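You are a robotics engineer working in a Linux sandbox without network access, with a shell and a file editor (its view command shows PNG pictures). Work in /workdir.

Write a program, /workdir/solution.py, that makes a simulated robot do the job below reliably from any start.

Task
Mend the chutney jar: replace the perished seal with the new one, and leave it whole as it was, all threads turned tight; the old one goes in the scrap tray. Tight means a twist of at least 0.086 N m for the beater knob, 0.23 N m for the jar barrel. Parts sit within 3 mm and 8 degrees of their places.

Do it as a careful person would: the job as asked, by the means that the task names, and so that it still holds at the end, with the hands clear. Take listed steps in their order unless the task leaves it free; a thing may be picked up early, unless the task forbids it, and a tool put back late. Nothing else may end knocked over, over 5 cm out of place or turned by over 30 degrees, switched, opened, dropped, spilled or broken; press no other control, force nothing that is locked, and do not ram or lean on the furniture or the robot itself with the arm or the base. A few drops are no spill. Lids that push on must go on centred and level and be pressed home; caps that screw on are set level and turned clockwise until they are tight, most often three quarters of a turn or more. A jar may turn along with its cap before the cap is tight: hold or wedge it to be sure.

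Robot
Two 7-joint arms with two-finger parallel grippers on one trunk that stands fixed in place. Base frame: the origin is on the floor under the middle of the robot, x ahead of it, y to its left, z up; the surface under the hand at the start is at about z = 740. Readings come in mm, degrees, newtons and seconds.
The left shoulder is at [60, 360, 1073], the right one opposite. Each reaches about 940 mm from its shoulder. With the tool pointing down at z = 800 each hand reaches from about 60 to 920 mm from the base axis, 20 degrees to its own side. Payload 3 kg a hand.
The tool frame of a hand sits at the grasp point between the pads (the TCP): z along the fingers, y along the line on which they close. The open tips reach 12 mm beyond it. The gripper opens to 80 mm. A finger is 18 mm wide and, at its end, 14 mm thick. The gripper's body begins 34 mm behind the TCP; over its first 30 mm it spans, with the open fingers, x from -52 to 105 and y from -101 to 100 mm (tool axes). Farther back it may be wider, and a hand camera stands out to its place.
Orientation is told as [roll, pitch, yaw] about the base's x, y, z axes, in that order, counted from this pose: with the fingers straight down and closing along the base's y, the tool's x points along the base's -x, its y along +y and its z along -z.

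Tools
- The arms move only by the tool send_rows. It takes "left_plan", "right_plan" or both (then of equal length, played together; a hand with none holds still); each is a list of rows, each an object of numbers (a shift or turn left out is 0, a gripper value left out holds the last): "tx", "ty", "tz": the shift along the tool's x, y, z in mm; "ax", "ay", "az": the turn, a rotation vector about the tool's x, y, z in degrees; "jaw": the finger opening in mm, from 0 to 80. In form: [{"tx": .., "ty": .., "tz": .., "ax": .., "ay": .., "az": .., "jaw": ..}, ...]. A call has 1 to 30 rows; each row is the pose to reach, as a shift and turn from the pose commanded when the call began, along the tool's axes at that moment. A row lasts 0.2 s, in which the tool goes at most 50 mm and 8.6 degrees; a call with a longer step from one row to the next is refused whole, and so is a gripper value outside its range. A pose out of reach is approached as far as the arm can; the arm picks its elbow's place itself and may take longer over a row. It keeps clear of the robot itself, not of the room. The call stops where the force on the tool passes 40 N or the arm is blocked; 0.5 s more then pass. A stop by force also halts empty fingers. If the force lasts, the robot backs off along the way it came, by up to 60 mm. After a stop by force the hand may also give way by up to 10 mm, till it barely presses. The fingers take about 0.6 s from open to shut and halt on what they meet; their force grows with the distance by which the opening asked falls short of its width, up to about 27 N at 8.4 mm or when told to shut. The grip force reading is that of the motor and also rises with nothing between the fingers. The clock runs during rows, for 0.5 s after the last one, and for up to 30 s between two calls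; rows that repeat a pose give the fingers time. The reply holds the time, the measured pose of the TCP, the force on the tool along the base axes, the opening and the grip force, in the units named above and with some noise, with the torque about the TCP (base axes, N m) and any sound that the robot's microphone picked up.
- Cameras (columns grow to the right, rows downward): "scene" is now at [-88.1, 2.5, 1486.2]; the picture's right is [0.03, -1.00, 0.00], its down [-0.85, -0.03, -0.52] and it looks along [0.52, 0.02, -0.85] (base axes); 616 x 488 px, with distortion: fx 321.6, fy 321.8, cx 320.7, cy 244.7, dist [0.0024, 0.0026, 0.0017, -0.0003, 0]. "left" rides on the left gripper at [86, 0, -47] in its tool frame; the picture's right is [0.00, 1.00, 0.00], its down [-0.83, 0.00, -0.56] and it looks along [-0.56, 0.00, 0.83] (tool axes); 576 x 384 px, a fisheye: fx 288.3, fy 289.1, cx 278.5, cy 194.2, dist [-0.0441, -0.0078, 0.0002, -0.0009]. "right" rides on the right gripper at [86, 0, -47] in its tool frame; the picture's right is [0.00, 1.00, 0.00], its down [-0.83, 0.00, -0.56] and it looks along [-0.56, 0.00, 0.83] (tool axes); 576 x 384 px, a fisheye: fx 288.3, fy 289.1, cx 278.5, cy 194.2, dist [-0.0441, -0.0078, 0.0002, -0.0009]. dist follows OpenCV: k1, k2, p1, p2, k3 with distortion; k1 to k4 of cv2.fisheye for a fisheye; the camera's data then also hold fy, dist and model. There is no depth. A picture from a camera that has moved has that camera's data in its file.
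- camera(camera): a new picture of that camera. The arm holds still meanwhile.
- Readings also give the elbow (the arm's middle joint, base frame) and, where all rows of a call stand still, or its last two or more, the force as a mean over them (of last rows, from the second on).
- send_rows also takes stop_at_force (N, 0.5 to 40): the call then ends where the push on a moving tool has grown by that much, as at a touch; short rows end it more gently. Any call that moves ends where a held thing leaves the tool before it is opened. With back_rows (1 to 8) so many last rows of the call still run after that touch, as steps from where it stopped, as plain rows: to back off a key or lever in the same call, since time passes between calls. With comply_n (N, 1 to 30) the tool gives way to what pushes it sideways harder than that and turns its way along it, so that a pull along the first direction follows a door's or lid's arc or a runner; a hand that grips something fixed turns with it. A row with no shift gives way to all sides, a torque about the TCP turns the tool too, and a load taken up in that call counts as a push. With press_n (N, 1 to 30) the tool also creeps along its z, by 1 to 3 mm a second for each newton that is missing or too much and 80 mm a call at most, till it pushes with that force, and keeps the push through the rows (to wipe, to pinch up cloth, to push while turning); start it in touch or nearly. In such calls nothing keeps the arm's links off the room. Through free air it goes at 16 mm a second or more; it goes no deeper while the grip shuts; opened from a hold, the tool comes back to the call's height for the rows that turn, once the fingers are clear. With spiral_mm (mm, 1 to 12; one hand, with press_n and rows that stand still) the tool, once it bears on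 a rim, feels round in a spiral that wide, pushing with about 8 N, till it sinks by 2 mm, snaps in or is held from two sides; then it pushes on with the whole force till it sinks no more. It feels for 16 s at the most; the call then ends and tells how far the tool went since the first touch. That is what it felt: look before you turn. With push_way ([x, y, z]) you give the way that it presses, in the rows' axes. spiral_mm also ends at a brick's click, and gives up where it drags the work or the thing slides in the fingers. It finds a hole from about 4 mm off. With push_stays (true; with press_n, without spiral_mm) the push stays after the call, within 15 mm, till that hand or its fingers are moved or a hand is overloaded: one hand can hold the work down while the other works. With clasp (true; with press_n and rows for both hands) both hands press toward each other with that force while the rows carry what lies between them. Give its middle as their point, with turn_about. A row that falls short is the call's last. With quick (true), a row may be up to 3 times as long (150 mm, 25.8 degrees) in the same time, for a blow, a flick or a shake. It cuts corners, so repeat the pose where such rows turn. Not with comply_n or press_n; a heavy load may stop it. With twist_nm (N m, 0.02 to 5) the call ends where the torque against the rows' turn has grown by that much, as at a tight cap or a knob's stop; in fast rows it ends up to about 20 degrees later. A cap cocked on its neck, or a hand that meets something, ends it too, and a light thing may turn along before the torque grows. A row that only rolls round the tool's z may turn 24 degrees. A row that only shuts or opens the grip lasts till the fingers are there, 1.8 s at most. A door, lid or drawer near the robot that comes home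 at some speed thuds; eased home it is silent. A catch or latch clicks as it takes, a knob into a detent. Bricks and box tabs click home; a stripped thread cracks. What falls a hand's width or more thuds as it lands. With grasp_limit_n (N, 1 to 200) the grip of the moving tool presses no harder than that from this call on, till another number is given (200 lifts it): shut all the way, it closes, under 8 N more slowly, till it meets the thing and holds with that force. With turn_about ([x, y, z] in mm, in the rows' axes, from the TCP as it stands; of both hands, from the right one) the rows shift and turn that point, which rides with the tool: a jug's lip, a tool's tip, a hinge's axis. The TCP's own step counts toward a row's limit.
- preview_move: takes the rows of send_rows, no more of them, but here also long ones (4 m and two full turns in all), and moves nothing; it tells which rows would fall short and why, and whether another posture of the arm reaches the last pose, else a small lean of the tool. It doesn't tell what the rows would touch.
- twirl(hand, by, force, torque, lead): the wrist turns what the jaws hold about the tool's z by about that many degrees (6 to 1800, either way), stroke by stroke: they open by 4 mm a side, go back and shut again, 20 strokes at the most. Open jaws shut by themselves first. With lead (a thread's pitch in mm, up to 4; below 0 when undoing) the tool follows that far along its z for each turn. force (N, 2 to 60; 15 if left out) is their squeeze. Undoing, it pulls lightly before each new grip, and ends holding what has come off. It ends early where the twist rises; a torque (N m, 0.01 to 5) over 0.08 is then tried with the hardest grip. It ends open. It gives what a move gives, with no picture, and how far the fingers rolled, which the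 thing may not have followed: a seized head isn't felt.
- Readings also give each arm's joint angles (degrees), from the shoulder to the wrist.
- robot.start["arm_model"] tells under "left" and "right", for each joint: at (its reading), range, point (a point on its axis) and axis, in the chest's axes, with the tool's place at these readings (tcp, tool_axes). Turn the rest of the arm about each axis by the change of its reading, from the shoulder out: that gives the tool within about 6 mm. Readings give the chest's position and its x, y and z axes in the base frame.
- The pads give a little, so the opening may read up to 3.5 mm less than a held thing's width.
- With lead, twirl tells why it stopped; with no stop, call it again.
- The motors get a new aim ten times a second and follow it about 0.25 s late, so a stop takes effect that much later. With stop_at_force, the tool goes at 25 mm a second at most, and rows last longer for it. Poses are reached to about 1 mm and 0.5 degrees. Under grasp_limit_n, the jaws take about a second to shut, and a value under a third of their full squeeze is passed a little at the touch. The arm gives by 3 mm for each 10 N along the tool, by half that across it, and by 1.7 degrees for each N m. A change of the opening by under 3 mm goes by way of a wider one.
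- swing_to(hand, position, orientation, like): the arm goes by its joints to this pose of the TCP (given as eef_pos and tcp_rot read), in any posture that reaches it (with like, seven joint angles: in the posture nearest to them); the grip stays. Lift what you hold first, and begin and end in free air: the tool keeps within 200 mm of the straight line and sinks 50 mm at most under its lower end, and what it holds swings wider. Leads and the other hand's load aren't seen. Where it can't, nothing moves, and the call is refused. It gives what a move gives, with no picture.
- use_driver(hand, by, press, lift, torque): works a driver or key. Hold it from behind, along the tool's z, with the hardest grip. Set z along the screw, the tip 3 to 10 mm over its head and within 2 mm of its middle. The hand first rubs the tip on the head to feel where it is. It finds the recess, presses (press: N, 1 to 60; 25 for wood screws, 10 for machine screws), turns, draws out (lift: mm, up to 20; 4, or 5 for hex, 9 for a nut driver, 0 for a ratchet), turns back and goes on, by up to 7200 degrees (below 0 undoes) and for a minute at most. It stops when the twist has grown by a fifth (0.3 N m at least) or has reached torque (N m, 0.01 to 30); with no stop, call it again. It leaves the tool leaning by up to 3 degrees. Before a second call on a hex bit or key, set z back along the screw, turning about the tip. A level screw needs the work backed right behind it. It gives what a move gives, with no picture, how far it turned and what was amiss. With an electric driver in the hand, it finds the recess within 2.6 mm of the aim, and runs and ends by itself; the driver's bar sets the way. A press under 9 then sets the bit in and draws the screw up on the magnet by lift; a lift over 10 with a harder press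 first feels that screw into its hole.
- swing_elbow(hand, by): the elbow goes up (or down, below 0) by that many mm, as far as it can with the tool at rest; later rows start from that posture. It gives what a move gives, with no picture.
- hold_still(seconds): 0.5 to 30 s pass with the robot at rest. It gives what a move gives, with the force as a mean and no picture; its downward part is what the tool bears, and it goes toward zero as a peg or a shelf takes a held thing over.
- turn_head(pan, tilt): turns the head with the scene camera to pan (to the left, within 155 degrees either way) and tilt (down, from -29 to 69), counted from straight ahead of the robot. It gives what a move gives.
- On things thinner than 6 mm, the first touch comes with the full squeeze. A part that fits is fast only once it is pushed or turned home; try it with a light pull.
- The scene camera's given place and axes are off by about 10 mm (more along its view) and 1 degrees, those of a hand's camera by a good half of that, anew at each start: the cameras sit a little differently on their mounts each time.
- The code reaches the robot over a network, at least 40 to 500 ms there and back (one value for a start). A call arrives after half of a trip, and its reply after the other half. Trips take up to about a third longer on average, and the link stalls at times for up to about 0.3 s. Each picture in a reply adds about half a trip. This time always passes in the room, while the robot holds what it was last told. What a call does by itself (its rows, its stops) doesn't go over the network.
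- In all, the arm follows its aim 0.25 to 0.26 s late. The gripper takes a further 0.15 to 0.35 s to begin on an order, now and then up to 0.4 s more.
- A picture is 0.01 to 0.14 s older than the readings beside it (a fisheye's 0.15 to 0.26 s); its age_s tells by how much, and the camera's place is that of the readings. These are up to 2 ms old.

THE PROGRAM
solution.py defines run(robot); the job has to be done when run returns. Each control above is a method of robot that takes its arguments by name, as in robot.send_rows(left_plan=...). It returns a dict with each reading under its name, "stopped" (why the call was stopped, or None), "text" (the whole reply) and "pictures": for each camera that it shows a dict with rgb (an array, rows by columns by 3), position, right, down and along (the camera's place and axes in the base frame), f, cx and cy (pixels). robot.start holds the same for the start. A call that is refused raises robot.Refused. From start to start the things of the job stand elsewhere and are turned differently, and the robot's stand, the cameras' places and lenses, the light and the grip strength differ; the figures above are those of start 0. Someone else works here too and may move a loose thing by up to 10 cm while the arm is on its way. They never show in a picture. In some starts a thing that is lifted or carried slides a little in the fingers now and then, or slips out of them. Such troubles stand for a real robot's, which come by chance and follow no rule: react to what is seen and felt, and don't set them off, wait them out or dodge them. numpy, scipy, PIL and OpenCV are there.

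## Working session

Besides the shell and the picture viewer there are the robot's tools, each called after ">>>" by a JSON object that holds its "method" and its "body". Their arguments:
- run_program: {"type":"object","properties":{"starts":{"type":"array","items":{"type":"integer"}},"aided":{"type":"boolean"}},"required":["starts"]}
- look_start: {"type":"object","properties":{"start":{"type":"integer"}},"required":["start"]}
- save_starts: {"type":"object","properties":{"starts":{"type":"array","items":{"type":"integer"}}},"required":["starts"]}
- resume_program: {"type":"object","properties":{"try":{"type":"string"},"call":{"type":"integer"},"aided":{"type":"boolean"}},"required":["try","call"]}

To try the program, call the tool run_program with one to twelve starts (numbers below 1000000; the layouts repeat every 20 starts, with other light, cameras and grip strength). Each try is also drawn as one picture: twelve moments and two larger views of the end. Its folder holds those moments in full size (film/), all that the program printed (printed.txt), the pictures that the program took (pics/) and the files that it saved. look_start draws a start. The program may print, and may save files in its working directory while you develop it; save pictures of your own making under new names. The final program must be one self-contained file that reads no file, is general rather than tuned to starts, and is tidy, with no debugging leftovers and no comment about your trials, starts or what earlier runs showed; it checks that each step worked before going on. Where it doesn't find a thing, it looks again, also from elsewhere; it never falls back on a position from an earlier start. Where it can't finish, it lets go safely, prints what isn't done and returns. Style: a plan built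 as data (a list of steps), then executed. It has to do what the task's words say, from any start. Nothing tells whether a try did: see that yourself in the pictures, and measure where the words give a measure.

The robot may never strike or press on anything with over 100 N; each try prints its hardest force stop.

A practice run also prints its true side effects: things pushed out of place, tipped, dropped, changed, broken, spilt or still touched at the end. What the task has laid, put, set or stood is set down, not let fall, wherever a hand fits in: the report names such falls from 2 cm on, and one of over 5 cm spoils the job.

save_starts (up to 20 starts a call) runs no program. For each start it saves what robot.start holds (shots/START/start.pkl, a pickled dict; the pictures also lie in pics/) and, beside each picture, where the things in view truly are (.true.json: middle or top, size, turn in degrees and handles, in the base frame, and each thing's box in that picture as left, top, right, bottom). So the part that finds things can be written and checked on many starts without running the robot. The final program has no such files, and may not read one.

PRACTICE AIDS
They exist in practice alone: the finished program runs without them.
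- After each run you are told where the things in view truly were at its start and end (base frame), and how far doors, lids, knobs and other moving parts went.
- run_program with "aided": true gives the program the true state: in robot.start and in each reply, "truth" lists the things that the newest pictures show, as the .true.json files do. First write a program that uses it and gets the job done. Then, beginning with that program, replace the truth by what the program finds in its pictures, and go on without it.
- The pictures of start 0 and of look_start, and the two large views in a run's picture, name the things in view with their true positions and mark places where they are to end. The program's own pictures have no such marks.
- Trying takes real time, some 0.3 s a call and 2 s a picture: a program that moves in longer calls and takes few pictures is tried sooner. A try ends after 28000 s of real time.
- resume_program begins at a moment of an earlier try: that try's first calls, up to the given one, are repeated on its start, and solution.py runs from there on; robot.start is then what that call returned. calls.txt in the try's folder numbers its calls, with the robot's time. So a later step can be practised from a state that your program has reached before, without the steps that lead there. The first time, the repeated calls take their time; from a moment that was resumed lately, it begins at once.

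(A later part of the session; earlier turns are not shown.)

>>> {"method": "run_program", "body": {"starts": [0,1,2,5,7,13], "aided": true}}

```text
start 0: the program ran to its end; ended at 640 s after 328 calls; force stops 14, the hardest at 65 N; side effects: none; picture: runs/013_start0/film.png
truly, at the start (base frame, mm): jar holder middle [465.0, -62.0, 754.0], turned -64.0 degrees; jar foot middle [460.0, -64.0, 790.0], turned -64.0 degrees; new seal middle [555.0, 230.0, 760.0], turned -116.0 degrees; jar barrel middle [465.0, -62.0, 822.0], turned -64.0 degrees; chutney jar lid middle [465.0, -62.0, 879.0], turned -64.0 degrees; scrap top [646.0, -69.0, 744.0], turned -49.0 degrees; chutney jar leaflet middle [834.0, 221.0, 873.0], turned -91.0 degrees; spares board middle [555.0, 230.0, 751.0], turned -116.0 degrees; scrap tray middle [646.0, -69.0, 751.0], turned -49.0 degrees
truly, at the end (base frame, mm): jar holder middle [464.0, -62.0, 754.0], turned -63.0 degrees; jar foot middle [460.0, -74.0, 798.0], turned -62.0 degrees; new seal middle [465.0, -52.0, 759.0], turned 175.0 degrees; nylon washer middle [465.0, -74.0, 807.0], turned -64.0 degrees; thrust washer middle [464.0, -76.0, 813.0], turned -61.0 degrees; wire beater middle [464.0, -79.0, 822.0], turned -35.0 degrees; beater knob middle [465.0, -83.0, 838.0], turned 112.0 degrees; jar barrel middle [465.0, -80.0, 830.0], turned 94.0 degrees; chutney jar lid middle [470.0, 139.0, 759.0], turned -155.0 degrees; perished seal middle [464.0, -72.0, 800.0], turned -64.0 degrees; scrap top [646.0, -67.0, 744.0], turned -49.0 degrees; spares board middle [559.0, 232.0, 751.0], turned -117.0 degrees
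1] Tz 0.01 w 20.6 27.3
315 camera right lifted lid
316 send_ r  t 625.2 p [549.0, -276.6, 925.3] r [-0.1, 0.1, -0.2] F [-0.5, -0.1, -0.7] Tz 0.03 w 20.6 26.6
317 send_ r  t 627.7 p [464.1, -63.7, 923.9] r [0.0, 0.1, 0.2] F [0.1, -0.3, -1.0] Tz 0.01 w 20.6 27.3
318 camera right over lid
      TRUTH [('jar barrel', [465.0, -81.0, 830.0], 95.0, 16), ('chutney jar lid', [464.0, -64.0, 911.0], -173.0, 0)]
319 send_ r  t 628.8 p [464.5, -62.8, 910.7] r [0.0, 0.1, 0.2] F [0.2, -0.2, 4.1] Tz 0.04 w 20.6 27.0
320 send_ r  t 630.0 p [465.7, -61.6, 910.5] r [-0.1, -0.2, 0.1] F [-1.8, -0.7, 17.1] Tz 0.0 w 20.6 27.3
321 send_ r {'stop_at_force': 3} t 631.2 p [464.6, -62.4, 910.8] r [0.0, -0.4, 0.1] F [-0.2, -0.2, 1.9] Tz 0.0 w 20.6 26.8 stopped=stopped in row 3 (right hand): the force on the tool changed by as much as was asked; the commanded pose now lies on the row's line, as far along as the tool got
      TRUTH [('chutney jar lid', [465.0, -62.0, 898.0], -173.0, 1)]
322 send_ r {'stop_at_force': 18} t 633.9 p [464.5, -62.6, 910.7] r [-0.1, -0.2, 0.2] F [0.1, 0.5, 2.0] Tz 0.02 w 20.6 27.3 stopped=stopped in row 10 (right hand): the force on the tool changed by as much as was asked; the commanded pose now lies on the row's line, as far along as the tool got
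      TRUTH [('chutney jar lid', [465.0, -63.0, 898.0], -173.0, 1)]
323 send_ r  t 635.1 p [464.4, -62.5, 909.7] r [-0.1, 0.3, 0.2] F [0.49, -0.06, 1.15] Tz -0.02 w 43.9 0.1
324 send_ r  t 636.0 p [463.3, -63.4, 939.3] r [0.1, 0.1, 0.1] F [-0.3, -0.6, -0.5] Tz 0.0 w 43.9 0.1
325 camera right on lid
326 send_ r  t 637.0 p [464.0, -63.3, 960.4] r [0.1, 0.0, 0.1] F [-0.4, 0.4, -0.6] Tz 0.01 w 43.9 0.2
327 send_ r  t 639.4 p [430.4, -380.1, 1079.5] r [0.3, 0.0, 0.2] F [-0.1, -0.1, -0.1] Tz 0.01 w 79.4 0.0
328 camera scene end
      TRUTH [('jar holder', [464.0, -62.0, 754.0], -63.0, 0), ('jar foot', [460.0, -74.0, 798.0], -62.0, 16), ('new seal', [465.0, -52.0, 759.0], 175.0, 0), ('jar barrel', [465.0, -80.0, 830.0], 94.0, 16), ('chutney jar lid', [470.0, 139.0, 759.0], -155.0, 0), ('chutney jar leaflet', [834.0, 221.0, 873.0], -91.0, 0), ('spares board', [559.0, 232.0, 751.0], -117.0, 0), ('scrap tray', [646.0, -67.0, 751.0], -49.0, 0), ('wire beater', [464.0, -79.0, 822.0], -35.0, 16), ('beater knob', [465.0, -83.0, 838.0], 112.0, 16), ('nylon washer', [465.0, -74.0, 807.0], -64.0, 16), ('thrust washer', [464.0, -76.0, 813.0], -61.0, 16), ('perished seal', [464.0, -72.0, 800.0], -64.0, 16)]
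Tue Dec 22 07:25:29 2026

start 1: the program ran to its end; ended at 820 s after 295 calls; force stops 0; side effects: none; picture: runs/013_start1/film.png
truly, at the start (base frame, mm): jar holder middle [600.0, 134.0, 754.0], turned -50.0 degrees; jar foot middle [596.0, 131.0, 790.0], turned -50.0 degrees; new seal middle [540.0, 417.0, 760.0], turned -92.0 degrees; jar barrel middle [600.0, 134.0, 822.0], turned -50.0 degrees; chutney jar lid middle [600.0, 134.0, 879.0], turned -50.0 degrees; scrap top [579.0, -172.0, 744.0], turned -126.0 degrees; spares board middle [540.0, 417.0, 751.0], turned -92.0 degrees; scrap tray middle [579.0, -172.0, 751.0], turned -126.0 degrees
truly, at the end (base frame, mm): jar holder middle [599.0, 134.0, 754.0], turned -58.0 degrees; jar foot middle [596.0, 131.0, 790.0], turned -57.0 degrees; jar barrel middle [600.0, 134.0, 822.0], turned -58.0 degrees; chutney jar lid middle [601.0, 134.0, 880.0], turned 54.0 degrees; perished seal middle [579.0, -172.0, 748.0], turned -51.0 degrees; scrap top [579.0, -172.0, 744.0], turned -126.0 degrees; spares board middle [540.0, 417.0, 751.0], turned -92.0 degrees; scrap tray middle [579.0, -172.0, 751.0], turned -126.0 degrees
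0] F [0.0, 0.9, -0.3] Tz 0.01 w 20.9 29.1
282 camera left lifted lid
283 send_ l  t 803.8 p [724.9, 50.3, 923.9] r [0.2, 0.1, 0.0] F [-0.1, 0.4, -0.7] Tz 0.0 w 20.9 28.8
284 send_ l  t 805.8 p [599.6, 135.4, 924.9] r [0.2, 0.0, 0.0] F [0.3, 0.1, -0.8] Tz 0.06 w 20.9 29.4
285 camera left over lid
      TRUTH [('jar barrel', [599.0, 134.0, 822.0], -58.0, 0), ('chutney jar lid', [600.0, 135.0, 911.0], 55.0, 0)]
286 send_ l  t 807.1 p [599.4, 135.0, 910.1] r [0.2, 0.0, 0.0] F [-0.8, 0.8, 0.3] Tz 0.03 w 20.9 29.5
287 send_ l  t 808.4 p [601.0, 133.9, 902.7] r [0.2, 0.0, 0.0] F [-0.6, -0.3, -0.3] Tz -0.01 w 20.9 28.7
288 send_ l {'stop_at_force': 3} t 810.4 p [601.0, 133.7, 900.0] r [0.1, 0.0, 0.0] F [-0.8, -1.0, -0.2] Tz 0.01 w 20.9 28.7 stopped=stopped in row 7 (left hand): the force on the tool changed by as much as was asked; the commanded pose now lies on the row's line, as far along as the tool got
      TRUTH [('chutney jar lid', [601.0, 134.0, 886.0], 55.0, 1)]
289 send_ l {'stop_at_force': 18} t 813.4 p [599.2, 133.7, 897.0] r [-0.2, -0.2, -0.1] F [-1.6, 1.4, 2.0] Tz -0.06 w 20.7 29.0 stopped=stopped in row 12 (left hand): the force on the tool changed by as much as was asked; the commanded pose now lies on the row's line, as far along as the tool got
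      TRUTH [('chutney jar lid', [600.0, 133.0, 884.0], 55.0, 6)]
290 send_ l  t 814.6 p [600.2, 133.5, 896.0] r [-0.2, -0.2, -0.1] F [-0.7, 0.39, 0.79] Tz 0.01 w 44.8 0.0
291 send_ l  t 815.9 p [601.5, 133.0, 938.5] r [-0.2, -0.2, -0.1] F [-1.0, 0.2, -0.3] Tz 0.0 w 44.8 0.2
292 camera left on lid
293 send_ l  t 816.9 p [601.8, 133.0, 958.7] r [-0.2, -0.2, -0.1] F [0.4, -0.7, -0.4] Tz 0.0 w 44.8 0.1
294 send_ l  t 819.4 p [429.5, 378.5, 1081.2] r [0.2, 0.0, 0.2] F [0.9, 0.1, 0.5] Tz -0.01 w 80.1 0.0
295 camera scene end
      TRUTH [('jar holder', [599.0, 134.0, 754.0], -58.0, 0), ('jar foot', [596.0, 131.0, 790.0], -57.0, 0), ('new seal', [600.0, 134.0, 792.0], -102.0, 0), ('jar barrel', [600.0, 134.0, 822.0], -58.0, 0), ('chutney jar lid', [601.0, 134.0, 880.0], 54.0, 0), ('spares board', [540.0, 417.0, 751.0], -92.0, 0), ('scrap tray', [579.0, -172.0, 751.0], -126.0, 0), ('chutney jar leaflet', [830.0, 354.0, 873.0], -92.0, 0), ('thrust washer', [599.0, 135.0, 806.0], -54.0, 0), ('wire beater', [600.0, 134.0, 815.0], -60.0, 0), ('beater knob', [600.0, 134.0, 826.0], 27.0, 0), ('nylon washer', [599.0, 134.0, 800.0], -57.0, 0), ('perished seal', [579.0, -172.0, 748.0], -51.0, 0)]
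Tue Dec 22 07:29:47 2026

start 2: the program ran to its end; ended at 879 s after 319 calls; force stops 1, the hardest at 40 N; side effects: none; picture: runs/013_start2/film.png
truly, at the start (base frame, mm): jar holder middle [762.0, -71.0, 754.0], turned -35.0 degrees; jar foot middle [759.0, -74.0, 790.0], turned -35.0 degrees; new seal middle [726.0, 234.0, 760.0], turned -87.0 degrees; jar barrel middle [762.0, -71.0, 822.0], turned -35.0 degrees; chutney jar lid middle [762.0, -71.0, 879.0], turned -35.0 degrees; scrap top [719.0, -288.0, 744.0], turned -85.0 degrees; spares board middle [726.0, 234.0, 751.0], turned -87.0 degrees; scrap tray middle [719.0, -288.0, 751.0], turned -85.0 degrees; chutney jar leaflet middle [989.0, 145.0, 873.0], turned -90.0 degrees
truly, at the end (base frame, mm): jar holder middle [760.0, -72.0, 754.0], turned -6.0 degrees; jar foot middle [760.0, -77.0, 790.0], turned -5.0 degrees; new seal middle [761.0, -72.0, 792.0], turned -87.0 degrees; nylon washer middle [761.0, -73.0, 800.0], turned 1.0 degrees; thrust washer middle [840.0, -17.0, 743.0], turned -149.0 degrees; wire beater middle [761.0, -73.0, 809.0], turned 8.0 degrees; beater knob middle [845.0, 61.0, 751.0], turned -40.0 degrees; jar barrel middle [760.0, -73.0, 822.0], turned -114.0 degrees; chutney jar lid middle [761.0, -71.0, 884.0], turned -151.0 degrees; perished seal middle [719.0, -289.0, 748.0], turned -3.0 degrees; scrap top [719.0, -288.0, 744.0], turned -85.0 degrees
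d_ r  t 858.6 p [571.4, -239.1, 771.9] r [0.0, 0.0, 0.3] F [0.04, 0.12, 0.11] Tz 0.02 w 20.7 31.7
305 send_ r  t 860.0 p [571.6, -239.1, 783.7] r [0.0, 0.1, 0.3] F [-0.6, 0.1, 0.4] Tz 0.0 w 20.7 31.8
306 camera right lifted lid
307 send_ r  t 861.9 p [571.7, -239.3, 924.3] r [0.0, 0.1, 0.3] F [-0.2, -0.4, 0.1] Tz 0.01 w 20.7 31.9
308 send_ r  t 864.4 p [761.2, -70.9, 925.7] r [0.0, 0.0, 0.3] F [-0.1, -0.2, -0.5] Tz -0.02 w 20.7 32.4
309 camera right over lid
      TRUTH [('jar barrel', [760.0, -73.0, 822.0], -114.0, 0), ('chutney jar lid', [763.0, -71.0, 913.0], -152.0, 0)]
310 send_ r  t 865.5 p [760.7, -70.3, 910.3] r [0.0, 0.0, 0.3] F [-0.4, 0.2, -0.8] Tz -0.01 w 20.7 32.1
311 send_ r  t 866.7 p [759.8, -70.1, 902.2] r [0.0, 0.0, 0.3] F [-0.2, 0.0, 0.4] Tz 0.03 w 20.7 32.0
312 send_ r {'stop_at_force': 3} t 868.6 p [760.0, -69.8, 898.2] r [0.0, 0.0, 0.3] F [0.0, -0.4, 0.5] Tz -0.02 w 20.7 32.4 stopped=stopped in row 7 (right hand): the force on the tool changed by as much as was asked; the commanded pose now lies on the row's line, as far along as the tool got
      TRUTH [('chutney jar lid', [761.0, -70.0, 886.0], -152.0, 0)]
313 send_ r {'stop_at_force': 18} t 871.6 p [761.0, -69.1, 897.8] r [0.6, -0.4, 0.4] F [-3.3, -1.4, 16.7] Tz 0.03 w 20.7 31.9
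      TRUTH [('chutney jar lid', [762.0, -69.0, 885.0], -151.0, 1)]
314 send_ r  t 873.2 p [761.5, -69.4, 896.9] r [0.6, -0.4, 0.4] F [-0.24, -0.31, 0.7] Tz 0.07 w 43.4 0.1
315 send_ r  t 874.4 p [760.5, -70.7, 937.8] r [0.1, 0.1, -0.1] F [0.3, 0.3, -0.1] Tz -0.01 w 43.4 0.0
316 camera right on lid
317 send_ r  t 875.2 p [760.6, -70.8, 958.2] r [0.1, 0.2, -0.1] F [0.1, -0.7, -0.9] Tz 0.04 w 43.4 0.1
318 send_ r  t 879.0 p [428.8, -380.8, 1078.2] r [0.1, 0.1, -0.1] F [0.7, -0.5, 0.9] Tz -0.01 w 79.8 0.1
319 camera scene end
      TRUTH [('jar holder', [760.0, -72.0, 754.0], -6.0, 0), ('jar foot', [760.0, -77.0, 790.0], -5.0, 0), ('new seal', [761.0, -72.0, 792.0], -87.0, 0), ('jar barrel', [760.0, -73.0, 822.0], -114.0, 0), ('chutney jar lid', [761.0, -71.0, 884.0], -151.0, 9), ('spares board', [726.0, 232.0, 751.0], -87.0, 0), ('scrap tray', [719.0, -288.0, 751.0], -85.0, 0), ('chutney jar leaflet', [989.0, 145.0, 873.0], -90.0, 0), ('nylon washer', [761.0, -73.0, 800.0], 1.0, 0), ('thrust washer', [840.0, -17.0, 743.0], -149.0, 180), ('wire beater', [761.0, -73.0, 809.0], 8.0, 0), ('beater knob', [845.0, 61.0, 751.0], -40.0, 86), ('perished seal', [719.0, -289.0, 748.0], -3.0, 0)]
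Tue Dec 22 07:29:42 2026

start 5: the program ran to its end; ended at 934 s after 320 calls; force stops 1, the hardest at 40 N; side effects: none; picture: runs/013_start5/film.png
truly, at the start (base frame, mm): jar holder middle [641.0, -42.0, 754.0], turned -89.0 degrees; jar foot middle [636.0, -42.0, 790.0], turned -89.0 degrees; new seal middle [638.0, 229.0, 760.0], turned -114.0 degrees; jar barrel middle [641.0, -42.0, 822.0], turned -89.0 degrees; chutney jar lid middle [641.0, -42.0, 879.0], turned -89.0 degrees; scrap top [648.0, -307.0, 744.0], turned -87.0 degrees; chutney jar leaflet middle [840.0, 234.0, 873.0], turned -85.0 degrees; spares board middle [638.0, 229.0, 751.0], turned -114.0 degrees; scrap tray middle [648.0, -307.0, 751.0], turned -87.0 degrees
truly, at the end (base frame, mm): jar holder middle [641.0, -44.0, 754.0], turned -96.0 degrees; jar foot middle [637.0, -42.0, 790.0], turned -96.0 degrees; new seal middle [642.0, -42.0, 792.0], turned -121.0 degrees; nylon washer middle [642.0, -42.0, 800.0], turned -96.0 degrees; thrust washer middle [525.0, -137.0, 743.0], turned -90.0 degrees; wire beater middle [642.0, -43.0, 809.0], turned -94.0 degrees; beater knob middle [642.0, -43.0, 826.0], turned -17.0 degrees; jar barrel middle [642.0, -43.0, 822.0], turned -97.0 degrees; chutney jar lid middle [642.0, -43.0, 883.0], turned 158.0 degrees; perished seal middle [648.0, -308.0, 748.0], turned -87.0 degrees; scrap top [649.0, -308.0, 744.0], turned -87.0 degrees; scrap tray middle [649.0, -308.0, 751.0], turned -87.0 degrees; spares board middle [638.0, 229.0, 751.0], turned -114.0 degrees
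p [782.6, -171.8, 771.9] r [-0.1, -0.3, 0.3] F [0.08, -0.07, 1.46] Tz 0.01 w 20.4 26.9
306 send_ r  t 910.9 p [782.3, -171.7, 782.0] r [0.0, -0.3, 0.3] F [-0.9, 0.9, -0.8] Tz 0.01 w 20.4 26.8
307 camera right lifted lid
308 send_ r  t 913.4 p [781.9, -171.7, 922.9] r [0.0, -0.2, 0.3] F [-0.1, -0.2, -0.3] Tz -0.01 w 20.4 27.4
309 send_ r  t 915.8 p [641.5, -42.4, 923.3] r [0.0, 0.1, 0.2] F [-0.1, 0.7, -0.8] Tz -0.02 w 20.4 27.3
310 camera right over lid
      TRUTH [('jar barrel', [641.0, -44.0, 822.0], -97.0, 0), ('chutney jar lid', [642.0, -42.0, 911.0], 158.0, 0)]
311 send_ r  t 917.4 p [641.5, -41.6, 909.2] r [0.0, 0.0, 0.2] F [-0.5, -0.2, -0.6] Tz 0.03 w 20.4 26.7
312 send_ r  t 918.9 p [641.9, -41.7, 903.1] r [0.0, 0.0, 0.2] F [-0.6, 0.6, -0.3] Tz -0.01 w 20.4 27.7
313 send_ r {'stop_at_force': 3} t 921.6 p [642.1, -42.8, 898.3] r [0.0, 0.0, 0.2] F [-0.1, 0.3, 0.3] Tz 0.01 w 20.4 27.3 stopped=stopped in row 9 (right hand): the force on the tool changed by as much as was asked; the commanded pose now lies on the row's line, as far along as the tool got
      TRUTH [('chutney jar lid', [642.0, -43.0, 886.0], 158.0, 0)]
314 send_ r {'stop_at_force': 18} t 924.7 p [642.8, -42.1, 896.3] r [0.9, -0.8, 0.2] F [-2.3, -1.7, 16.4] Tz 0.01 w 20.5 26.7
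      TRUTH [('chutney jar lid', [644.0, -42.0, 884.0], 158.0, 4)]
315 send_ r  t 927.1 p [642.5, -42.6, 896.8] r [0.8, -0.8, 0.2] F [-0.27, -0.47, 0.53] Tz 0.0 w 43.7 0.1
316 send_ r  t 928.5 p [641.7, -42.1, 938.2] r [-0.2, -0.2, 0.2] F [-0.2, -0.3, 0.5] Tz -0.01 w 43.7 0.1
317 camera right on lid
318 send_ r  t 929.9 p [641.6, -42.4, 958.0] r [-0.2, -0.2, 0.2] F [0.9, -0.3, -0.4] Tz 0.01 w 43.7 0.1
319 send_ r  t 933.0 p [429.0, -378.2, 1077.6] r [0.0, 0.1, -0.1] F [-0.6, -0.4, -0.1] Tz 0.02 w 79.7 0.0
320 camera scene end
      TRUTH [('jar holder', [641.0, -44.0, 754.0], -96.0, 0), ('jar foot', [637.0, -42.0, 790.0], -96.0, 0), ('new seal', [642.0, -42.0, 792.0], -121.0, 0), ('jar barrel', [642.0, -43.0, 822.0], -97.0, 0), ('chutney jar lid', [642.0, -43.0, 883.0], 158.0, 7), ('chutney jar leaflet', [840.0, 234.0, 873.0], -85.0, 0), ('spares board', [638.0, 229.0, 751.0], -114.0, 0), ('scrap tray', [649.0, -308.0, 751.0], -87.0, 0), ('thrust washer', [525.0, -137.0, 743.0], -90.0, 0), ('wire beater', [642.0, -43.0, 809.0], -94.0, 0), ('beater knob', [642.0, -43.0, 826.0], -17.0, 0), ('nylon washer', [642.0, -42.0, 800.0], -96.0, 0), ('perished seal', [648.0, -308.0, 748.0], -87.0, 0)]
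Tue Dec 22 07:30:25 2026

start 7: the program ran to its end; ended at 883 s after 327 calls; force stops 1, the hardest at 40 N; side effects: none; picture: runs/013_start7/film.png
truly, at the start (base frame, mm): jar holder middle [701.0, 121.0, 754.0], turned -123.0 degrees; jar foot middle [697.0, 124.0, 790.0], turned -123.0 degrees; new seal middle [716.0, 377.0, 760.0], turned -82.0 degrees; jar barrel middle [701.0, 121.0, 822.0], turned -123.0 degrees; chutney jar lid middle [701.0, 121.0, 879.0], turned -123.0 degrees; scrap top [677.0, -134.0, 744.0], turned -71.0 degrees; scrap tray middle [677.0, -134.0, 751.0], turned -71.0 degrees; spares board middle [716.0, 377.0, 751.0], turned -82.0 degrees
truly, at the end (base frame, mm): jar holder middle [701.0, 120.0, 754.0], turned -135.0 degrees; jar foot middle [697.0, 124.0, 790.0], turned -134.0 degrees; jar barrel middle [701.0, 120.0, 822.0], turned -131.0 degrees; chutney jar lid middle [701.0, 120.0, 879.0], turned -12.0 degrees; perished seal middle [677.0, -134.0, 748.0], turned -127.0 degrees; scrap top [677.0, -134.0, 744.0], turned -71.0 degrees; spares board middle [716.0, 377.0, 751.0], turned -82.0 degrees
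0.3, 284.4, 773.0] r [0.1, -0.1, 0.0] F [-0.46, 0.24, 0.5] Tz -0.01 w 20.5 32.1
313 send_ l  t 862.1 p [540.4, 284.7, 786.0] r [0.1, -0.1, 0.0] F [0.6, 0.1, -0.3] Tz -0.02 w 20.5 31.6
314 camera left lifted lid
315 send_ l  t 864.3 p [540.4, 284.3, 925.3] r [0.1, -0.1, 0.0] F [-0.2, -0.2, -0.1] Tz 0.0 w 20.5 32.0
316 send_ l  t 867.0 p [702.4, 120.2, 926.6] r [0.1, -0.1, 0.0] F [0.3, 0.9, -0.1] Tz 0.01 w 20.5 32.0
317 camera left over lid
      TRUTH [('jar barrel', [701.0, 120.0, 822.0], -131.0, 0), ('chutney jar lid', [702.0, 121.0, 913.0], -12.0, 0)]
318 send_ l  t 868.4 p [701.2, 122.0, 909.4] r [0.2, -0.1, 0.0] F [-0.2, 0.2, -0.1] Tz 0.06 w 20.5 31.8
319 send_ l  t 869.6 p [700.4, 120.6, 903.2] r [0.2, -0.1, 0.0] F [-0.6, 0.3, -0.5] Tz 0.02 w 20.5 31.8
320 send_ l {'stop_at_force': 3} t 872.9 p [700.9, 120.3, 893.5] r [0.1, -0.1, 0.0] F [1.0, 0.5, -0.3] Tz 0.03 w 20.5 32.0 stopped=stopped in row 13 (left hand): the force on the tool changed by as much as was asked; the commanded pose now lies on the row's line, as far along as the tool got
      TRUTH [('chutney jar lid', [700.0, 121.0, 880.0], -12.0, 0)]
321 send_ l {'stop_at_force': 18} t 876.0 p [701.5, 120.2, 892.4] r [-0.1, -0.4, 0.0] F [-4.0, 1.5, 16.8] Tz -0.04 w 20.5 31.9 heard=snap
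      TRUTH [('chutney jar lid', [701.0, 120.0, 879.0], -12.0, 0)]
322 send_ l  t 877.7 p [702.3, 120.4, 892.1] r [-0.1, -0.4, 0.0] F [-0.38, -0.01, 0.5] Tz -0.03 w 44.5 0.1
323 send_ l  t 879.0 p [701.6, 121.5, 936.5] r [-0.1, 0.1, 0.0] F [-0.8, 0.4, -0.4] Tz 0.0 w 44.5 0.0
324 camera left on lid
325 send_ l  t 880.2 p [701.8, 120.1, 959.1] r [-0.1, 0.1, 0.0] F [0.9, 0.0, -0.8] Tz 0.02 w 44.5 0.0
326 send_ l  t 882.9 p [427.3, 379.4, 1079.6] r [-0.3, -0.1, -0.1] F [0.1, 0.0, -0.9] Tz -0.03 w 80.3 0.1
327 camera scene end
      TRUTH [('jar holder', [701.0, 120.0, 754.0], -135.0, 0), ('jar foot', [697.0, 124.0, 790.0], -134.0, 0), ('new seal', [700.0, 120.0, 792.0], -93.0, 0), ('jar barrel', [701.0, 120.0, 822.0], -131.0, 0), ('chutney jar lid', [701.0, 120.0, 879.0], -12.0, 0), ('scrap tray', [677.0, -134.0, 751.0], -71.0, 0), ('spares board', [716.0, 377.0, 751.0], -82.0, 0), ('chutney jar leaflet', [934.0, 361.0, 873.0], -82.0, 0), ('thrust washer', [701.0, 120.0, 806.0], -137.0, 0), ('wire beater', [701.0, 120.0, 815.0], -133.0, 0), ('beater knob', [701.0, 120.0, 826.0], -34.0, 0), ('nylon washer', [701.0, 120.0, 800.0], -137.0, 0), ('perished seal', [677.0, -134.0, 748.0], -127.0, 0)]
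Tue Dec 22 07:29:16 2026

start 13: the program ran to its end; ended at 776 s after 298 calls; force stops 2, the hardest at 40 N; side effects: none; picture: runs/013_start13/film.png
truly, at the start (base frame, mm): jar holder middle [412.0, 97.0, 754.0], turned -132.0 degrees; jar foot middle [408.0, 100.0, 790.0], turned -132.0 degrees; new seal middle [523.0, 405.0, 760.0], turned -103.0 degrees; jar barrel middle [412.0, 97.0, 822.0], turned -132.0 degrees; chutney jar lid middle [412.0, 97.0, 879.0], turned -132.0 degrees; scrap top [566.0, -132.0, 744.0], turned -92.0 degrees; spares board middle [523.0, 405.0, 751.0], turned -103.0 degrees; chutney jar leaflet middle [794.0, 309.0, 873.0], turned -95.0 degrees; scrap tray middle [566.0, -132.0, 751.0], turned -92.0 degrees
truly, at the end (base frame, mm): jar holder middle [411.0, 97.0, 754.0], turned -141.0 degrees; jar foot middle [409.0, 100.0, 790.0], turned -140.0 degrees; nylon washer middle [389.0, -113.0, 743.0], turned -132.0 degrees; jar barrel middle [412.0, 97.0, 822.0], turned 40.0 degrees; chutney jar lid middle [412.0, 97.0, 883.0], turned -44.0 degrees; perished seal middle [565.0, -132.0, 748.0], turned -126.0 degrees; scrap top [566.0, -132.0, 744.0], turned -92.0 degrees; spares board middle [523.0, 405.0, 751.0], turned -103.0 degrees; scrap tray middle [566.0, -132.0, 751.0], turned -92.0 degrees; chutney jar leaflet middle [794.0, 309.0, 873.0], turned -95.0 degrees
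 r [0.2, 0.1, 0.0] F [0.6, -0.2, 0.2] Tz 0.0 w 20.9 26.3
285 camera left lifted lid
286 send_ l  t 762.1 p [380.2, 242.7, 924.2] r [0.2, 0.1, 0.1] F [0.2, 1.1, -0.6] Tz 0.02 w 20.8 25.8
287 send_ l  t 764.1 p [410.2, 96.8, 925.5] r [0.1, 0.1, 0.1] F [-0.4, 0.0, -0.6] Tz 0.02 w 20.8 25.6
288 camera left over lid
      TRUTH [('jar barrel', [411.0, 97.0, 822.0], 41.0, 0), ('chutney jar lid', [409.0, 97.0, 910.0], -43.0, 1)]
289 send_ l  t 765.1 p [413.4, 96.8, 910.6] r [0.2, 0.0, 0.1] F [0.5, -1.0, -0.3] Tz -0.01 w 20.8 26.1
290 send_ l  t 766.3 p [413.8, 96.5, 902.4] r [0.2, 0.1, 0.1] F [0.2, 0.0, 0.2] Tz -0.03 w 20.8 25.3
291 send_ l {'stop_at_force': 3} t 767.6 p [414.0, 96.6, 901.3] r [0.2, 0.0, 0.0] F [0.2, -0.2, 0.7] Tz 0.0 w 20.8 26.1 stopped=stopped in row 4 (left hand): the force on the tool changed by as much as was asked; the commanded pose now lies on the row's line, as far along as the tool got
      TRUTH [('chutney jar lid', [413.0, 97.0, 886.0], -43.0, 2)]
292 send_ l {'stop_at_force': 18} t 770.1 p [414.0, 96.2, 899.1] r [0.2, 0.0, 0.0] F [-1.6, 1.2, 2.5] Tz 0.03 w 20.8 25.8 stopped=stopped in row 10 (left hand): the force on the tool changed by as much as was asked; the commanded pose now lies on the row's line, as far along as the tool got
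      TRUTH [('chutney jar lid', [414.0, 96.0, 884.0], -43.0, 6)]
293 send_ l  t 771.3 p [413.6, 96.8, 898.6] r [0.2, 0.0, 0.1] F [-0.37, 0.11, 1.11] Tz -0.01 w 43.7 0.0
294 send_ l  t 772.5 p [412.4, 98.3, 939.8] r [0.1, 0.0, 0.1] F [-0.6, -0.2, 0.3] Tz -0.01 w 43.7 0.1
295 camera left on lid
296 send_ l  t 773.3 p [412.3, 98.1, 959.9] r [0.1, -0.1, 0.0] F [0.7, -0.3, -0.3] Tz -0.03 w 43.7 0.1
297 send_ l  t 775.5 p [431.9, 377.6, 1080.3] r [0.0, -0.1, 0.0] F [1.2, -0.6, -0.2] Tz 0.0 w 79.6 0.1
298 camera scene end
      TRUTH [('jar holder', [411.0, 97.0, 754.0], -141.0, 0), ('jar foot', [409.0, 100.0, 790.0], -140.0, 0), ('new seal', [412.0, 97.0, 792.0], -109.0, 0), ('jar barrel', [412.0, 97.0, 822.0], 40.0, 0), ('chutney jar lid', [412.0, 97.0, 883.0], -44.0, 8), ('spares board', [523.0, 405.0, 751.0], -103.0, 0), ('chutney jar leaflet', [794.0, 309.0, 873.0], -95.0, 0), ('scrap tray', [566.0, -132.0, 751.0], -92.0, 0), ('thrust washer', [412.0, 97.0, 800.0], -136.0, 0), ('wire beater', [411.0, 97.0, 809.0], -137.0, 0), ('beater knob', [412.0, 97.0, 826.0], -139.0, 0), ('nylon washer', [389.0, -113.0, 743.0], -132.0, 0), ('perished seal', [565.0, -132.0, 748.0], -126.0, 0)]
Tue Dec 22 07:26:52 2026
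```

```bash
cd /workdir; head -1 runs/013_start7/printed.txt; cut -c1-215 runs/013_start7/printed.txt | sed 's/stopped=stopped in row/STOP/; s/the force on the tool changed.*//' | sed -n '2,135p'
```

```text
Tue Dec 22 07:00:57 2026
1 send_ l  t 0.8 p [499.8, 295.1, 1079.0] r [0.0, 0.0, 0.0] F [-0.2, -0.4, -0.8] Tz 0.01 w 80.2 0.1
2 send_ l  t 1.7 p [499.7, 295.2, 1079.1] r [0.0, 0.0, 0.0] F [0.23, -0.06, -0.01] Tz -0.01 w 80.2 0.1
3 send_ l  t 3.0 p [430.0, 381.2, 1079.4] r [-0.2, -0.1, 0.0] F [0.5, -0.3, -1.1] Tz -0.04 w 80.2 0.1
4 send_ r  t 4.1 p [601.5, -176.4, 1078.9] r [0.0, 0.0, 0.0] F [-0.3, 0.7, 0.0] Tz 0.0 w 80.0 0.0
5 send_ r  t 5.0 p [601.7, -176.4, 1079.2] r [0.0, 0.0, 0.0] F [-0.25, -0.12, -0.12] Tz 0.02 w 80.0 0.1
6 send_ r  t 7.1 p [427.7, -379.3, 1082.1] r [0.2, -0.2, 0.1] F [0.1, 0.6, 0.9] Tz -0.03 w 80.0 0.0
7 camera scene scene
main left J [701. 121.] spots {'knob': array([556., 160.]), 'beater': array([580.,  32.]), 'brass': array([644., 260.]), 'nylon': array([680., -28.]), 'lid': array([540., 284.]), 'barrel': array([ 536., -200.])}
8 send_ l  t 10.5 p [699.7, 122.8, 1001.8] r [0.0, 0.0, 0.0] F [0.6, 0.4, 0.5] Tz -0.03 w 80.2 0.1
9 camera left cal0
10 send_ l {'quick': True} t 12.3 p [701.7, 122.0, 926.2] r [0.1, 0.2, 50.2] F [0.1, -0.5, 0.5] Tz -0.01 w 80.2 0.1
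11 camera left cal
12 send_ l {'quick': True} t 14.3 p [701.8, 120.8, 924.6] r [0.0, -0.2, -40.1] F [-0.4, 0.5, -0.8] Tz 0.01 w 80.2 0.0
13 camera left cal
14 send_ l {'quick': True} t 16.3 p [701.3, 121.1, 924.2] r [-0.2, 0.1, -130.0] F [0.5, 0.2, 0.0] Tz -0.02 w 80.2 0.1
15 camera left cal
calib left [-3.04  2.06  2.34 -0.78  0.23  0.33] [701.01 120.85 870.5 ] 6.826784509810519
16 send_ l  t 19.0 p [701.1, 119.4, 939.7] r [-0.2, 0.0, -111.1] F [-0.2, 0.1, -0.4] Tz -0.01 w 44.0 0.1
17 swing r  t 22.6 p [665.4, 28.4, 894.9] r [1.8, 82.0, -109.4] F [-0.9, -0.2, -0.3] Tz 0.02 w 80.0 0.1
18 send_ r  t 23.7 p [672.3, 45.6, 823.2] r [2.0, 82.1, -109.0] F [0.0, -0.3, -0.3] Tz -0.03 w 80.0 0.0
19 send_ r  t 25.4 p [697.1, 112.8, 811.3] r [1.9, 81.9, -109.3] F [-0.8, -0.4, 0.2] Tz -0.04 w 80.0 0.2
20 send_ r  t 27.1 p [696.8, 113.1, 811.6] r [1.7, 81.9, -109.5] F [-0.38, 0.22, -0.05] Tz 0.0 w 66.6 31.7
21 send_ l  t 28.0 p [702.1, 118.6, 909.0] r [-0.2, 0.0, -111.2] F [0.7, -0.5, 0.9] Tz 0.0 w 44.0 0.0
22 send_ l  t 29.3 p [700.6, 121.0, 892.5] r [-0.2, 0.1, -111.3] F [-0.3, 0.0, -0.6] Tz -0.02 w 44.0 0.0
23 send_ l  t 30.6 p [700.5, 121.4, 892.5] r [-0.2, 0.1, -111.2] F [-0.59, -0.07, 0.31] Tz 0.0 w 20.3 31.9
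24 send_ l  t 32.5 p [700.1, 122.5, 904.2] r [-0.2, 0.1, -111.2] F [0.4, 0.4, 0.2] Tz 0.01 w 20.3 31.2 heard=pop
25 send_ l  t 34.2 p [699.8, 123.1, 925.0] r [-0.2, 0.1, -111.2] F [-0.2, -0.09, -0.56] Tz -0.01 w 20.3 31.8
26 send_ r  t 35.3 p [696.9, 113.1, 811.7] r [1.7, 81.9, -109.5] F [-0.6, -0.38, -0.28] Tz 0.02 w 80.0 0.1
27 send_ r  t 36.8 p [671.5, 46.8, 821.9] r [1.5, 81.9, -109.7] F [-1.0, -0.5, 0.8] Tz 0.01 w 80.0 0.1
28 send_ r  t 37.9 p [665.0, 29.3, 890.5] r [1.5, 81.8, -109.7] F [-0.8, 0.2, -1.0] Tz 0.0 w 80.0 0.1
29 swing r  t 41.4 p [429.4, -380.2, 1080.0] r [-0.1, 0.1, -0.1] F [0.2, -0.2, -0.4] Tz 0.01 w 80.0 0.0
30 send_ l {'quick': True} t 43.3 p [699.6, 122.7, 925.2] r [0.2, -0.3, -0.4] F [-0.7, 0.1, 0.4] Tz 0.01 w 20.3 32.1
31 camera left held lid
      TRUTH [('jar holder', [701.0, 121.0, 754.0], -123.0, 0), ('jar foot', [696.0, 124.0, 790.0], -123.0, 0), ('new seal', [716.0, 377.0, 760.0], -82.0, 0), ('jar barrel', [700.0, 121.0, 822.0], -123.0, 0), ('chutn
32 send_ l  t 44.5 p [699.5, 122.6, 925.1] r [0.2, -0.3, 0.1] F [0.16, 0.28, -0.46] Tz -0.04 w 20.3 32.1
33 send_ l  t 46.8 p [538.1, 284.5, 924.8] r [-0.1, -0.1, 0.1] F [-0.3, -0.9, -0.2] Tz -0.01 w 20.3 31.6
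34 send_ l  t 48.8 p [539.6, 283.6, 776.7] r [0.0, 0.0, 0.0] F [0.3, 0.3, -1.2] Tz -0.02 w 20.3 31.7
35 send_ l {'stop_at_force': 2} t 50.7 p [539.1, 283.7, 773.1] r [0.0, -0.1, 0.0] F [0.6, 0.0, 0.0] Tz -0.01 w 20.3 32.4 STOP 6 (left hand): 
36 send_ l  t 52.0 p [539.1, 283.7, 773.1] r [0.0, -0.1, 0.0] F [0.24, 0.21, -0.1] Tz 0.04 w 44.5 0.0
37 send_ l  t 53.3 p [540.3, 284.4, 833.6] r [0.0, -0.1, 0.1] F [0.5, 0.0, -1.1] Tz 0.02 w 44.5 0.0
38 camera left put lid
      TRUTH [('chutney jar lid', [540.0, 284.0, 759.0], -12.0, 0)]
39 send_ l  t 54.9 p [541.0, 284.2, 920.3] r [-0.1, -0.1, 0.1] F [-0.2, 0.4, 0.3] Tz -0.02 w 44.5 0.1
40 send_ l  t 56.8 p [702.3, 121.9, 920.5] r [0.1, 0.1, 0.1] F [-0.2, -0.2, 0.1] Tz 0.02 w 80.0 0.2
41 send_ l  t 57.9 p [702.3, 121.8, 921.5] r [-0.1, -0.1, 0.1] F [0.0, -0.7, -0.4] Tz 0.01 w 80.0 0.1
42 camera left see barrel
      TRUTH [('jar barrel', [700.0, 121.0, 822.0], -123.0, 0)]
43 send_ l  t 59.3 p [702.1, 120.1, 880.5] r [0.0, 0.0, 0.1] F [0.1, -0.1, -0.8] Tz 0.02 w 80.0 0.1
44 send_ l  t 61.4 p [699.9, 120.7, 851.7] r [0.0, -0.1, 0.1] F [0.2, -0.7, 1.5] Tz -0.03 w 80.0 0.1
45 send_ l  t 63.2 p [699.9, 121.1, 851.7] r [-0.1, 0.0, 0.1] F [0.14, 0.04, 0.03] Tz 0.02 w 67.6 32.0
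46 twirl l {'by': -1080, 'force': 40, 'lead': -3} t 117.9 p [702.0, 121.6, 863.0] r [-0.3, -0.4, 100.1] F [0.5, -0.3, -0.6] Tz 0.01 w 67.7 31.9 fingers rolled=-641.0 strokes=6 stopped=it has come off its thread and 
   TEXT ['fingers rolled: -641.0', 'strokes: 6', 'stopped: it has come off its thread and is still held']
      TRUTH [('jar holder', [701.0, 121.0, 754.0], -123.0, 0), ('jar barrel', [702.0, 122.0, 833.0], 158.0, 0)]
47 send_ l  t 119.4 p [701.4, 121.5, 875.4] r [-0.4, -0.4, 100.1] F [-0.1, -0.7, -1.5] Tz -0.01 w 67.7 32.1
48 send_ l  t 120.9 p [702.1, 121.3, 924.9] r [-0.3, -0.4, 100.0] F [0.4, 0.9, -1.2] Tz 0.0 w 67.7 32.2
49 send_ l {'quick': True} t 123.0 p [701.1, 121.3, 925.2] r [0.2, -0.1, 0.1] F [0.3, -0.1, -1.7] Tz -0.03 w 67.7 31.6
50 camera left held barrel
      TRUTH [('jar holder', [701.0, 121.0, 754.0], -123.0, 0), ('jar foot', [697.0, 124.0, 790.0], -121.0, 0), ('new seal', [716.0, 377.0, 760.0], -82.0, 0), ('jar barrel', [701.0, 122.0, 895.0], 58.0, 1), ('chutney
51 send_ l  t 126.7 p [535.5, -200.0, 926.1] r [-0.1, -0.1, 0.2] F [0.0, -0.6, -1.5] Tz 0.0 w 67.7 31.7
52 send_ l  t 128.4 p [534.7, -200.9, 817.8] r [-0.2, -0.2, 0.1] F [0.3, -0.4, -1.2] Tz -0.01 w 67.7 32.1
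53 send_ l {'stop_at_force': 2} t 130.3 p [535.8, -200.1, 814.3] r [-0.2, -0.2, 0.2] F [-0.8, -0.3, -0.2] Tz -0.02 w 67.7 31.8 STOP 6 (left hand): 
54 send_ l  t 131.4 p [535.9, -200.1, 814.3] r [-0.2, -0.2, 0.2] F [-0.2, 0.03, 0.06] Tz -0.01 w 79.9 0.2
55 send_ l  t 132.7 p [535.1, -199.3, 882.3] r [-0.2, -0.2, 0.2] F [0.2, -0.3, -0.3] Tz -0.02 w 79.9 0.0
56 camera left put barrel
      TRUTH [('jar barrel', [535.0, -200.0, 784.0], 58.0, 0)]
57 send_ l  t 133.9 p [534.5, -199.0, 919.6] r [-0.1, -0.2, 0.2] F [0.6, 0.6, -1.4] Tz 0.01 w 79.9 0.0
58 send_ l  t 136.6 p [702.0, 118.2, 922.7] r [-0.1, 0.2, -0.3] F [-0.6, -0.5, -0.8] Tz 0.03 w 35.4 0.1
59 send_ l  t 137.7 p [701.8, 119.7, 889.8] r [0.1, 0.2, -0.2] F [0.3, -0.2, 0.6] Tz -0.02 w 35.4 0.1
60 camera left see knob
      TRUTH [('beater knob', [701.0, 121.0, 826.0], -121.0, 0)]
61 send_ l  t 139.0 p [702.8, 119.4, 851.8] r [0.1, 0.2, -0.2] F [0.2, 0.7, -0.5] Tz 0.0 w 35.4 0.0
62 send_ l  t 140.5 p [700.4, 122.6, 834.1] r [0.1, 0.2, -0.2] F [-0.7, -0.5, -0.6] Tz -0.02 w 35.4 0.1
63 send_ l  t 141.8 p [700.4, 122.4, 834.3] r [0.1, 0.1, -0.2] F [0.09, -0.16, 0.35] Tz -0.01 w 21.8 31.7
64 twirl l {'by': -1800, 'force': 20, 'lead': -1} t 204.7 p [701.8, 121.0, 839.6] r [0.2, 0.1, 100.0] F [0.06, 0.01, -0.59] Tz -0.02 w 34.9 0.1 fingers rolled=-820.0 strokes=6
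   TEXT ['fingers rolled: -820.0', 'strokes: 6']
      TRUTH [('jar holder', [701.0, 121.0, 754.0], -123.0, 0), ('beater knob', [702.0, 122.0, 828.0], -17.0, 0)]
65 twirl l {'by': -1800, 'force': 20, 'lead': -1} t 280.2 p [699.9, 122.3, 844.7] r [-0.2, 0.5, 99.8] F [-0.09, 0.02, -0.07] Tz 0.0 w 34.6 0.1 fingers rolled=-900.0 strokes=6
   TEXT ['fingers rolled: -900.0', 'strokes: 6']
      TRUTH [('jar holder', [701.0, 121.0, 754.0], -123.0, 0), ('beater knob', [700.0, 122.0, 831.0], 161.0, 0)]
66 twirl l {'by': -1800, 'force': 20, 'lead': -1} t 325.6 p [700.4, 122.4, 852.8] r [0.2, 0.6, 99.7] F [-0.3, 0.7, -0.3] Tz 0.02 w 21.4 16.9 fingers rolled=-540.0 strokes=4 stopped=it has come off its thread and is 
   TEXT ['fingers rolled: -540.0', 'strokes: 4', 'stopped: it has come off its thread and is still held']
      TRUTH [('jar holder', [701.0, 121.0, 754.0], -123.0, 0), ('beater knob', [700.0, 123.0, 836.0], -20.0, 1)]
67 send_ l  t 327.1 p [700.2, 122.2, 865.2] r [0.2, 0.6, 99.7] F [-0.4, -0.5, 0.0] Tz -0.02 w 21.2 31.1
68 send_ l  t 328.0 p [700.3, 122.3, 865.0] r [0.2, 0.6, 99.7] F [-0.3, -0.1, 0.2] Tz 0.03 w 21.2 31.2
69 send_ l {'quick': True} t 330.0 p [701.3, 121.6, 866.3] r [0.1, 0.0, 0.4] F [0.4, -1.3, -0.5] Tz 0.01 w 21.2 31.0
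70 camera left held knob
      TRUTH [('jar holder', [701.0, 121.0, 754.0], -123.0, 0), ('jar foot', [696.0, 125.0, 790.0], -123.0, 0), ('new seal', [716.0, 377.0, 760.0], -82.0, 0), ('jar barrel', [535.0, -200.0, 784.0], 58.0, 0), ('chutne
71 send_ l  t 332.6 p [555.4, 159.2, 865.7] r [-0.1, 0.0, 0.1] F [-0.4, 0.8, 0.2] Tz -0.02 w 0.1 24.4 heard=thud STOP 5 (left hand): the held thing left the tool; the commanded pose is now the meas
72 send_ l  t 334.3 p [556.4, 160.3, 763.8] r [-0.1, 0.0, 0.1] F [-0.2, 0.1, 0.0] Tz -0.03 w 0.1 24.5
73 send_ l {'stop_at_force': 2} t 336.8 p [555.8, 159.7, 754.4] r [-0.1, 0.0, 0.1] F [-1.6, -0.1, 0.1] Tz -0.01 w 0.1 25.1
74 send_ l  t 338.1 p [555.7, 159.7, 754.5] r [-0.1, 0.0, 0.1] F [0.07, 0.01, -0.04] Tz -0.02 w 35.9 0.2
75 send_ l  t 339.4 p [555.6, 161.0, 812.3] r [-0.1, 0.0, 0.1] F [0.5, -0.3, 0.2] Tz 0.0 w 35.9 0.1
76 camera left put knob
      TRUTH [('beater knob', [585.0, 152.0, 749.0], -116.0, 0)]
77 send_ l  t 340.8 p [555.5, 159.0, 859.9] r [-0.1, -0.1, 0.1] F [0.0, 0.1, -0.9] Tz 0.03 w 35.9 0.2
78 send_ l  t 342.3 p [700.5, 121.7, 878.2] r [0.0, 0.2, 0.1] F [0.7, 0.2, 0.2] Tz -0.05 w 50.1 0.0
79 send_ l  t 343.4 p [701.2, 121.5, 876.9] r [-0.1, 0.0, 0.1] F [-0.5, 0.0, -0.3] Tz 0.01 w 50.1 0.2
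80 camera left see beater
      TRUTH [('wire beater', [700.0, 122.0, 815.0], -124.0, 0)]
81 send_ l  t 344.9 p [700.9, 120.9, 837.7] r [-0.1, -0.1, 11.1] F [1.1, -0.4, -0.3] Tz -0.02 w 50.1 0.0
82 send_ l  t 346.4 p [699.7, 123.1, 821.3] r [-0.1, -0.1, 11.0] F [0.0, -0.3, 1.4] Tz 0.02 w 50.1 0.1
83 send_ l  t 348.2 p [699.7, 122.7, 821.5] r [-0.1, -0.1, 11.0] F [0.28, -0.63, 0.14] Tz -0.02 w 21.5 31.9
84 send_ l  t 350.1 p [699.2, 123.1, 842.3] r [-0.1, -0.1, 11.0] F [0.6, 1.0, 0.1] Tz -0.03 w 21.5 32.2
85 send_ l  t 351.2 p [699.2, 121.8, 859.0] r [-0.1, 0.0, 11.0] F [0.8, -0.4, 0.6] Tz -0.03 w 21.5 31.8
86 camera left held beater
      TRUTH [('jar foot', [696.0, 125.0, 790.0], -124.0, 0), ('wire beater', [699.0, 122.0, 853.0], -124.0, 0)]
87 send_ l  t 353.2 p [578.9, 31.8, 859.2] r [-0.1, -0.1, 11.0] F [1.0, -0.5, -0.9] Tz 0.04 w 21.5 32.2
88 send_ l  t 354.9 p [579.3, 31.4, 758.7] r [-0.2, -0.1, 11.0] F [0.1, -1.2, 0.0] Tz -0.02 w 21.5 32.0
89 send_ l {'stop_at_force': 2} t 357.3 p [579.7, 32.9, 752.5] r [-0.1, -0.1, 11.0] F [0.0, 0.1, -0.1] Tz 0.01 w 21.5 32.3 STOP 8 (left hand): 
90 send_ l  t 358.6 p [579.7, 32.8, 752.6] r [-0.1, -0.1, 11.0] F [-0.14, -0.1, 0.08] Tz -0.02 w 50.6 0.1
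91 send_ l  t 359.9 p [580.0, 32.5, 808.6] r [-0.1, -0.1, 11.0] F [-0.3, -0.5, 0.3] Tz 0.01 w 50.6 0.0
92 camera left put beater
      TRUTH [('wire beater', [580.0, 33.0, 746.0], -124.0, 0)]
93 send_ l  t 361.3 p [579.8, 32.4, 860.6] r [-0.1, 0.0, 11.0] F [0.3, -0.4, -1.4] Tz 0.0 w 50.6 0.1
94 send_ l  t 362.8 p [701.9, 119.2, 865.3] r [0.1, -0.1, -0.3] F [0.3, 0.3, 0.2] Tz 0.02 w 38.3 0.1
95 send_ l  t 363.9 p [701.8, 119.6, 865.1] r [0.1, -0.2, -0.1] F [0.3, 0.0, 0.0] Tz -0.04 w 38.3 0.1
96 camera left see brass
      TRUTH [('thrust washer', [700.0, 122.0, 806.0], -125.0, 0)]
97 send_ l  t 365.2 p [701.0, 122.7, 824.7] r [0.1, 0.2, -0.1] F [0.1, -0.3, -0.2] Tz 0.02 w 38.3 0.1
98 send_ l  t 366.3 p [699.1, 121.8, 814.1] r [0.1, 0.2, -0.1] F [-0.1, 0.4, -0.7] Tz -0.04 w 38.3 0.2
99 send_ l  t 367.6 p [699.1, 121.7, 814.4] r [0.1, 0.2, -0.2] F [-0.04, -0.13, 0.1] Tz 0.01 w 25.5 32.3
100 send_ l  t 369.7 p [699.0, 121.8, 842.0] r [0.1, 0.2, -0.2] F [-0.6, 1.1, 0.1] Tz 0.01 w 25.5 32.2
101 send_ l  t 370.8 p [697.8, 121.9, 859.6] r [0.1, 0.2, -0.1] F [1.1, 0.4, -0.2] Tz 0.02 w 25.5 32.1
102 camera left held brass
      TRUTH [('jar foot', [696.0, 124.0, 790.0], -124.0, 0), ('thrust washer', [699.0, 122.0, 851.0], -126.0, 0)]
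103 send_ l  t 372.8 p [642.7, 261.6, 858.7] r [-0.1, -0.1, 0.3] F [0.5, -0.5, -0.6] Tz 0.05 w 25.5 32.1
104 send_ l  t 374.5 p [644.0, 259.2, 758.8] r [0.0, -0.1, 0.3] F [0.6, -0.2, 1.0] Tz 0.0 w 25.5 32.2
105 send_ l {'stop_at_force': 2} t 375.9 p [643.8, 259.3, 756.9] r [0.0, -0.1, 0.3] F [0.1, -0.5, -0.4] Tz 0.0 w 25.5 31.8 STOP 4 (left hand): 
106 send_ l  t 377.2 p [643.8, 259.2, 756.9] r [0.0, -0.1, 0.3] F [-0.19, -0.13, 0.11] Tz -0.02 w 37.9 0.0
107 send_ l  t 378.5 p [643.8, 259.1, 801.1] r [0.0, -0.1, 0.3] F [0.5, 0.6, 0.9] Tz 0.01 w 37.9 0.0
108 camera left put brass
      TRUTH [('thrust washer', [645.0, 259.0, 749.0], -126.0, 0)]
109 send_ l  t 379.9 p [642.9, 259.3, 859.6] r [0.0, -0.1, 0.3] F [-0.5, 0.5, -1.2] Tz 0.01 w 37.9 0.1
110 send_ l  t 381.4 p [702.4, 122.3, 860.3] r [0.1, 0.1, -0.1] F [0.9, 0.2, 0.1] Tz -0.01 w 41.8 0.0
```

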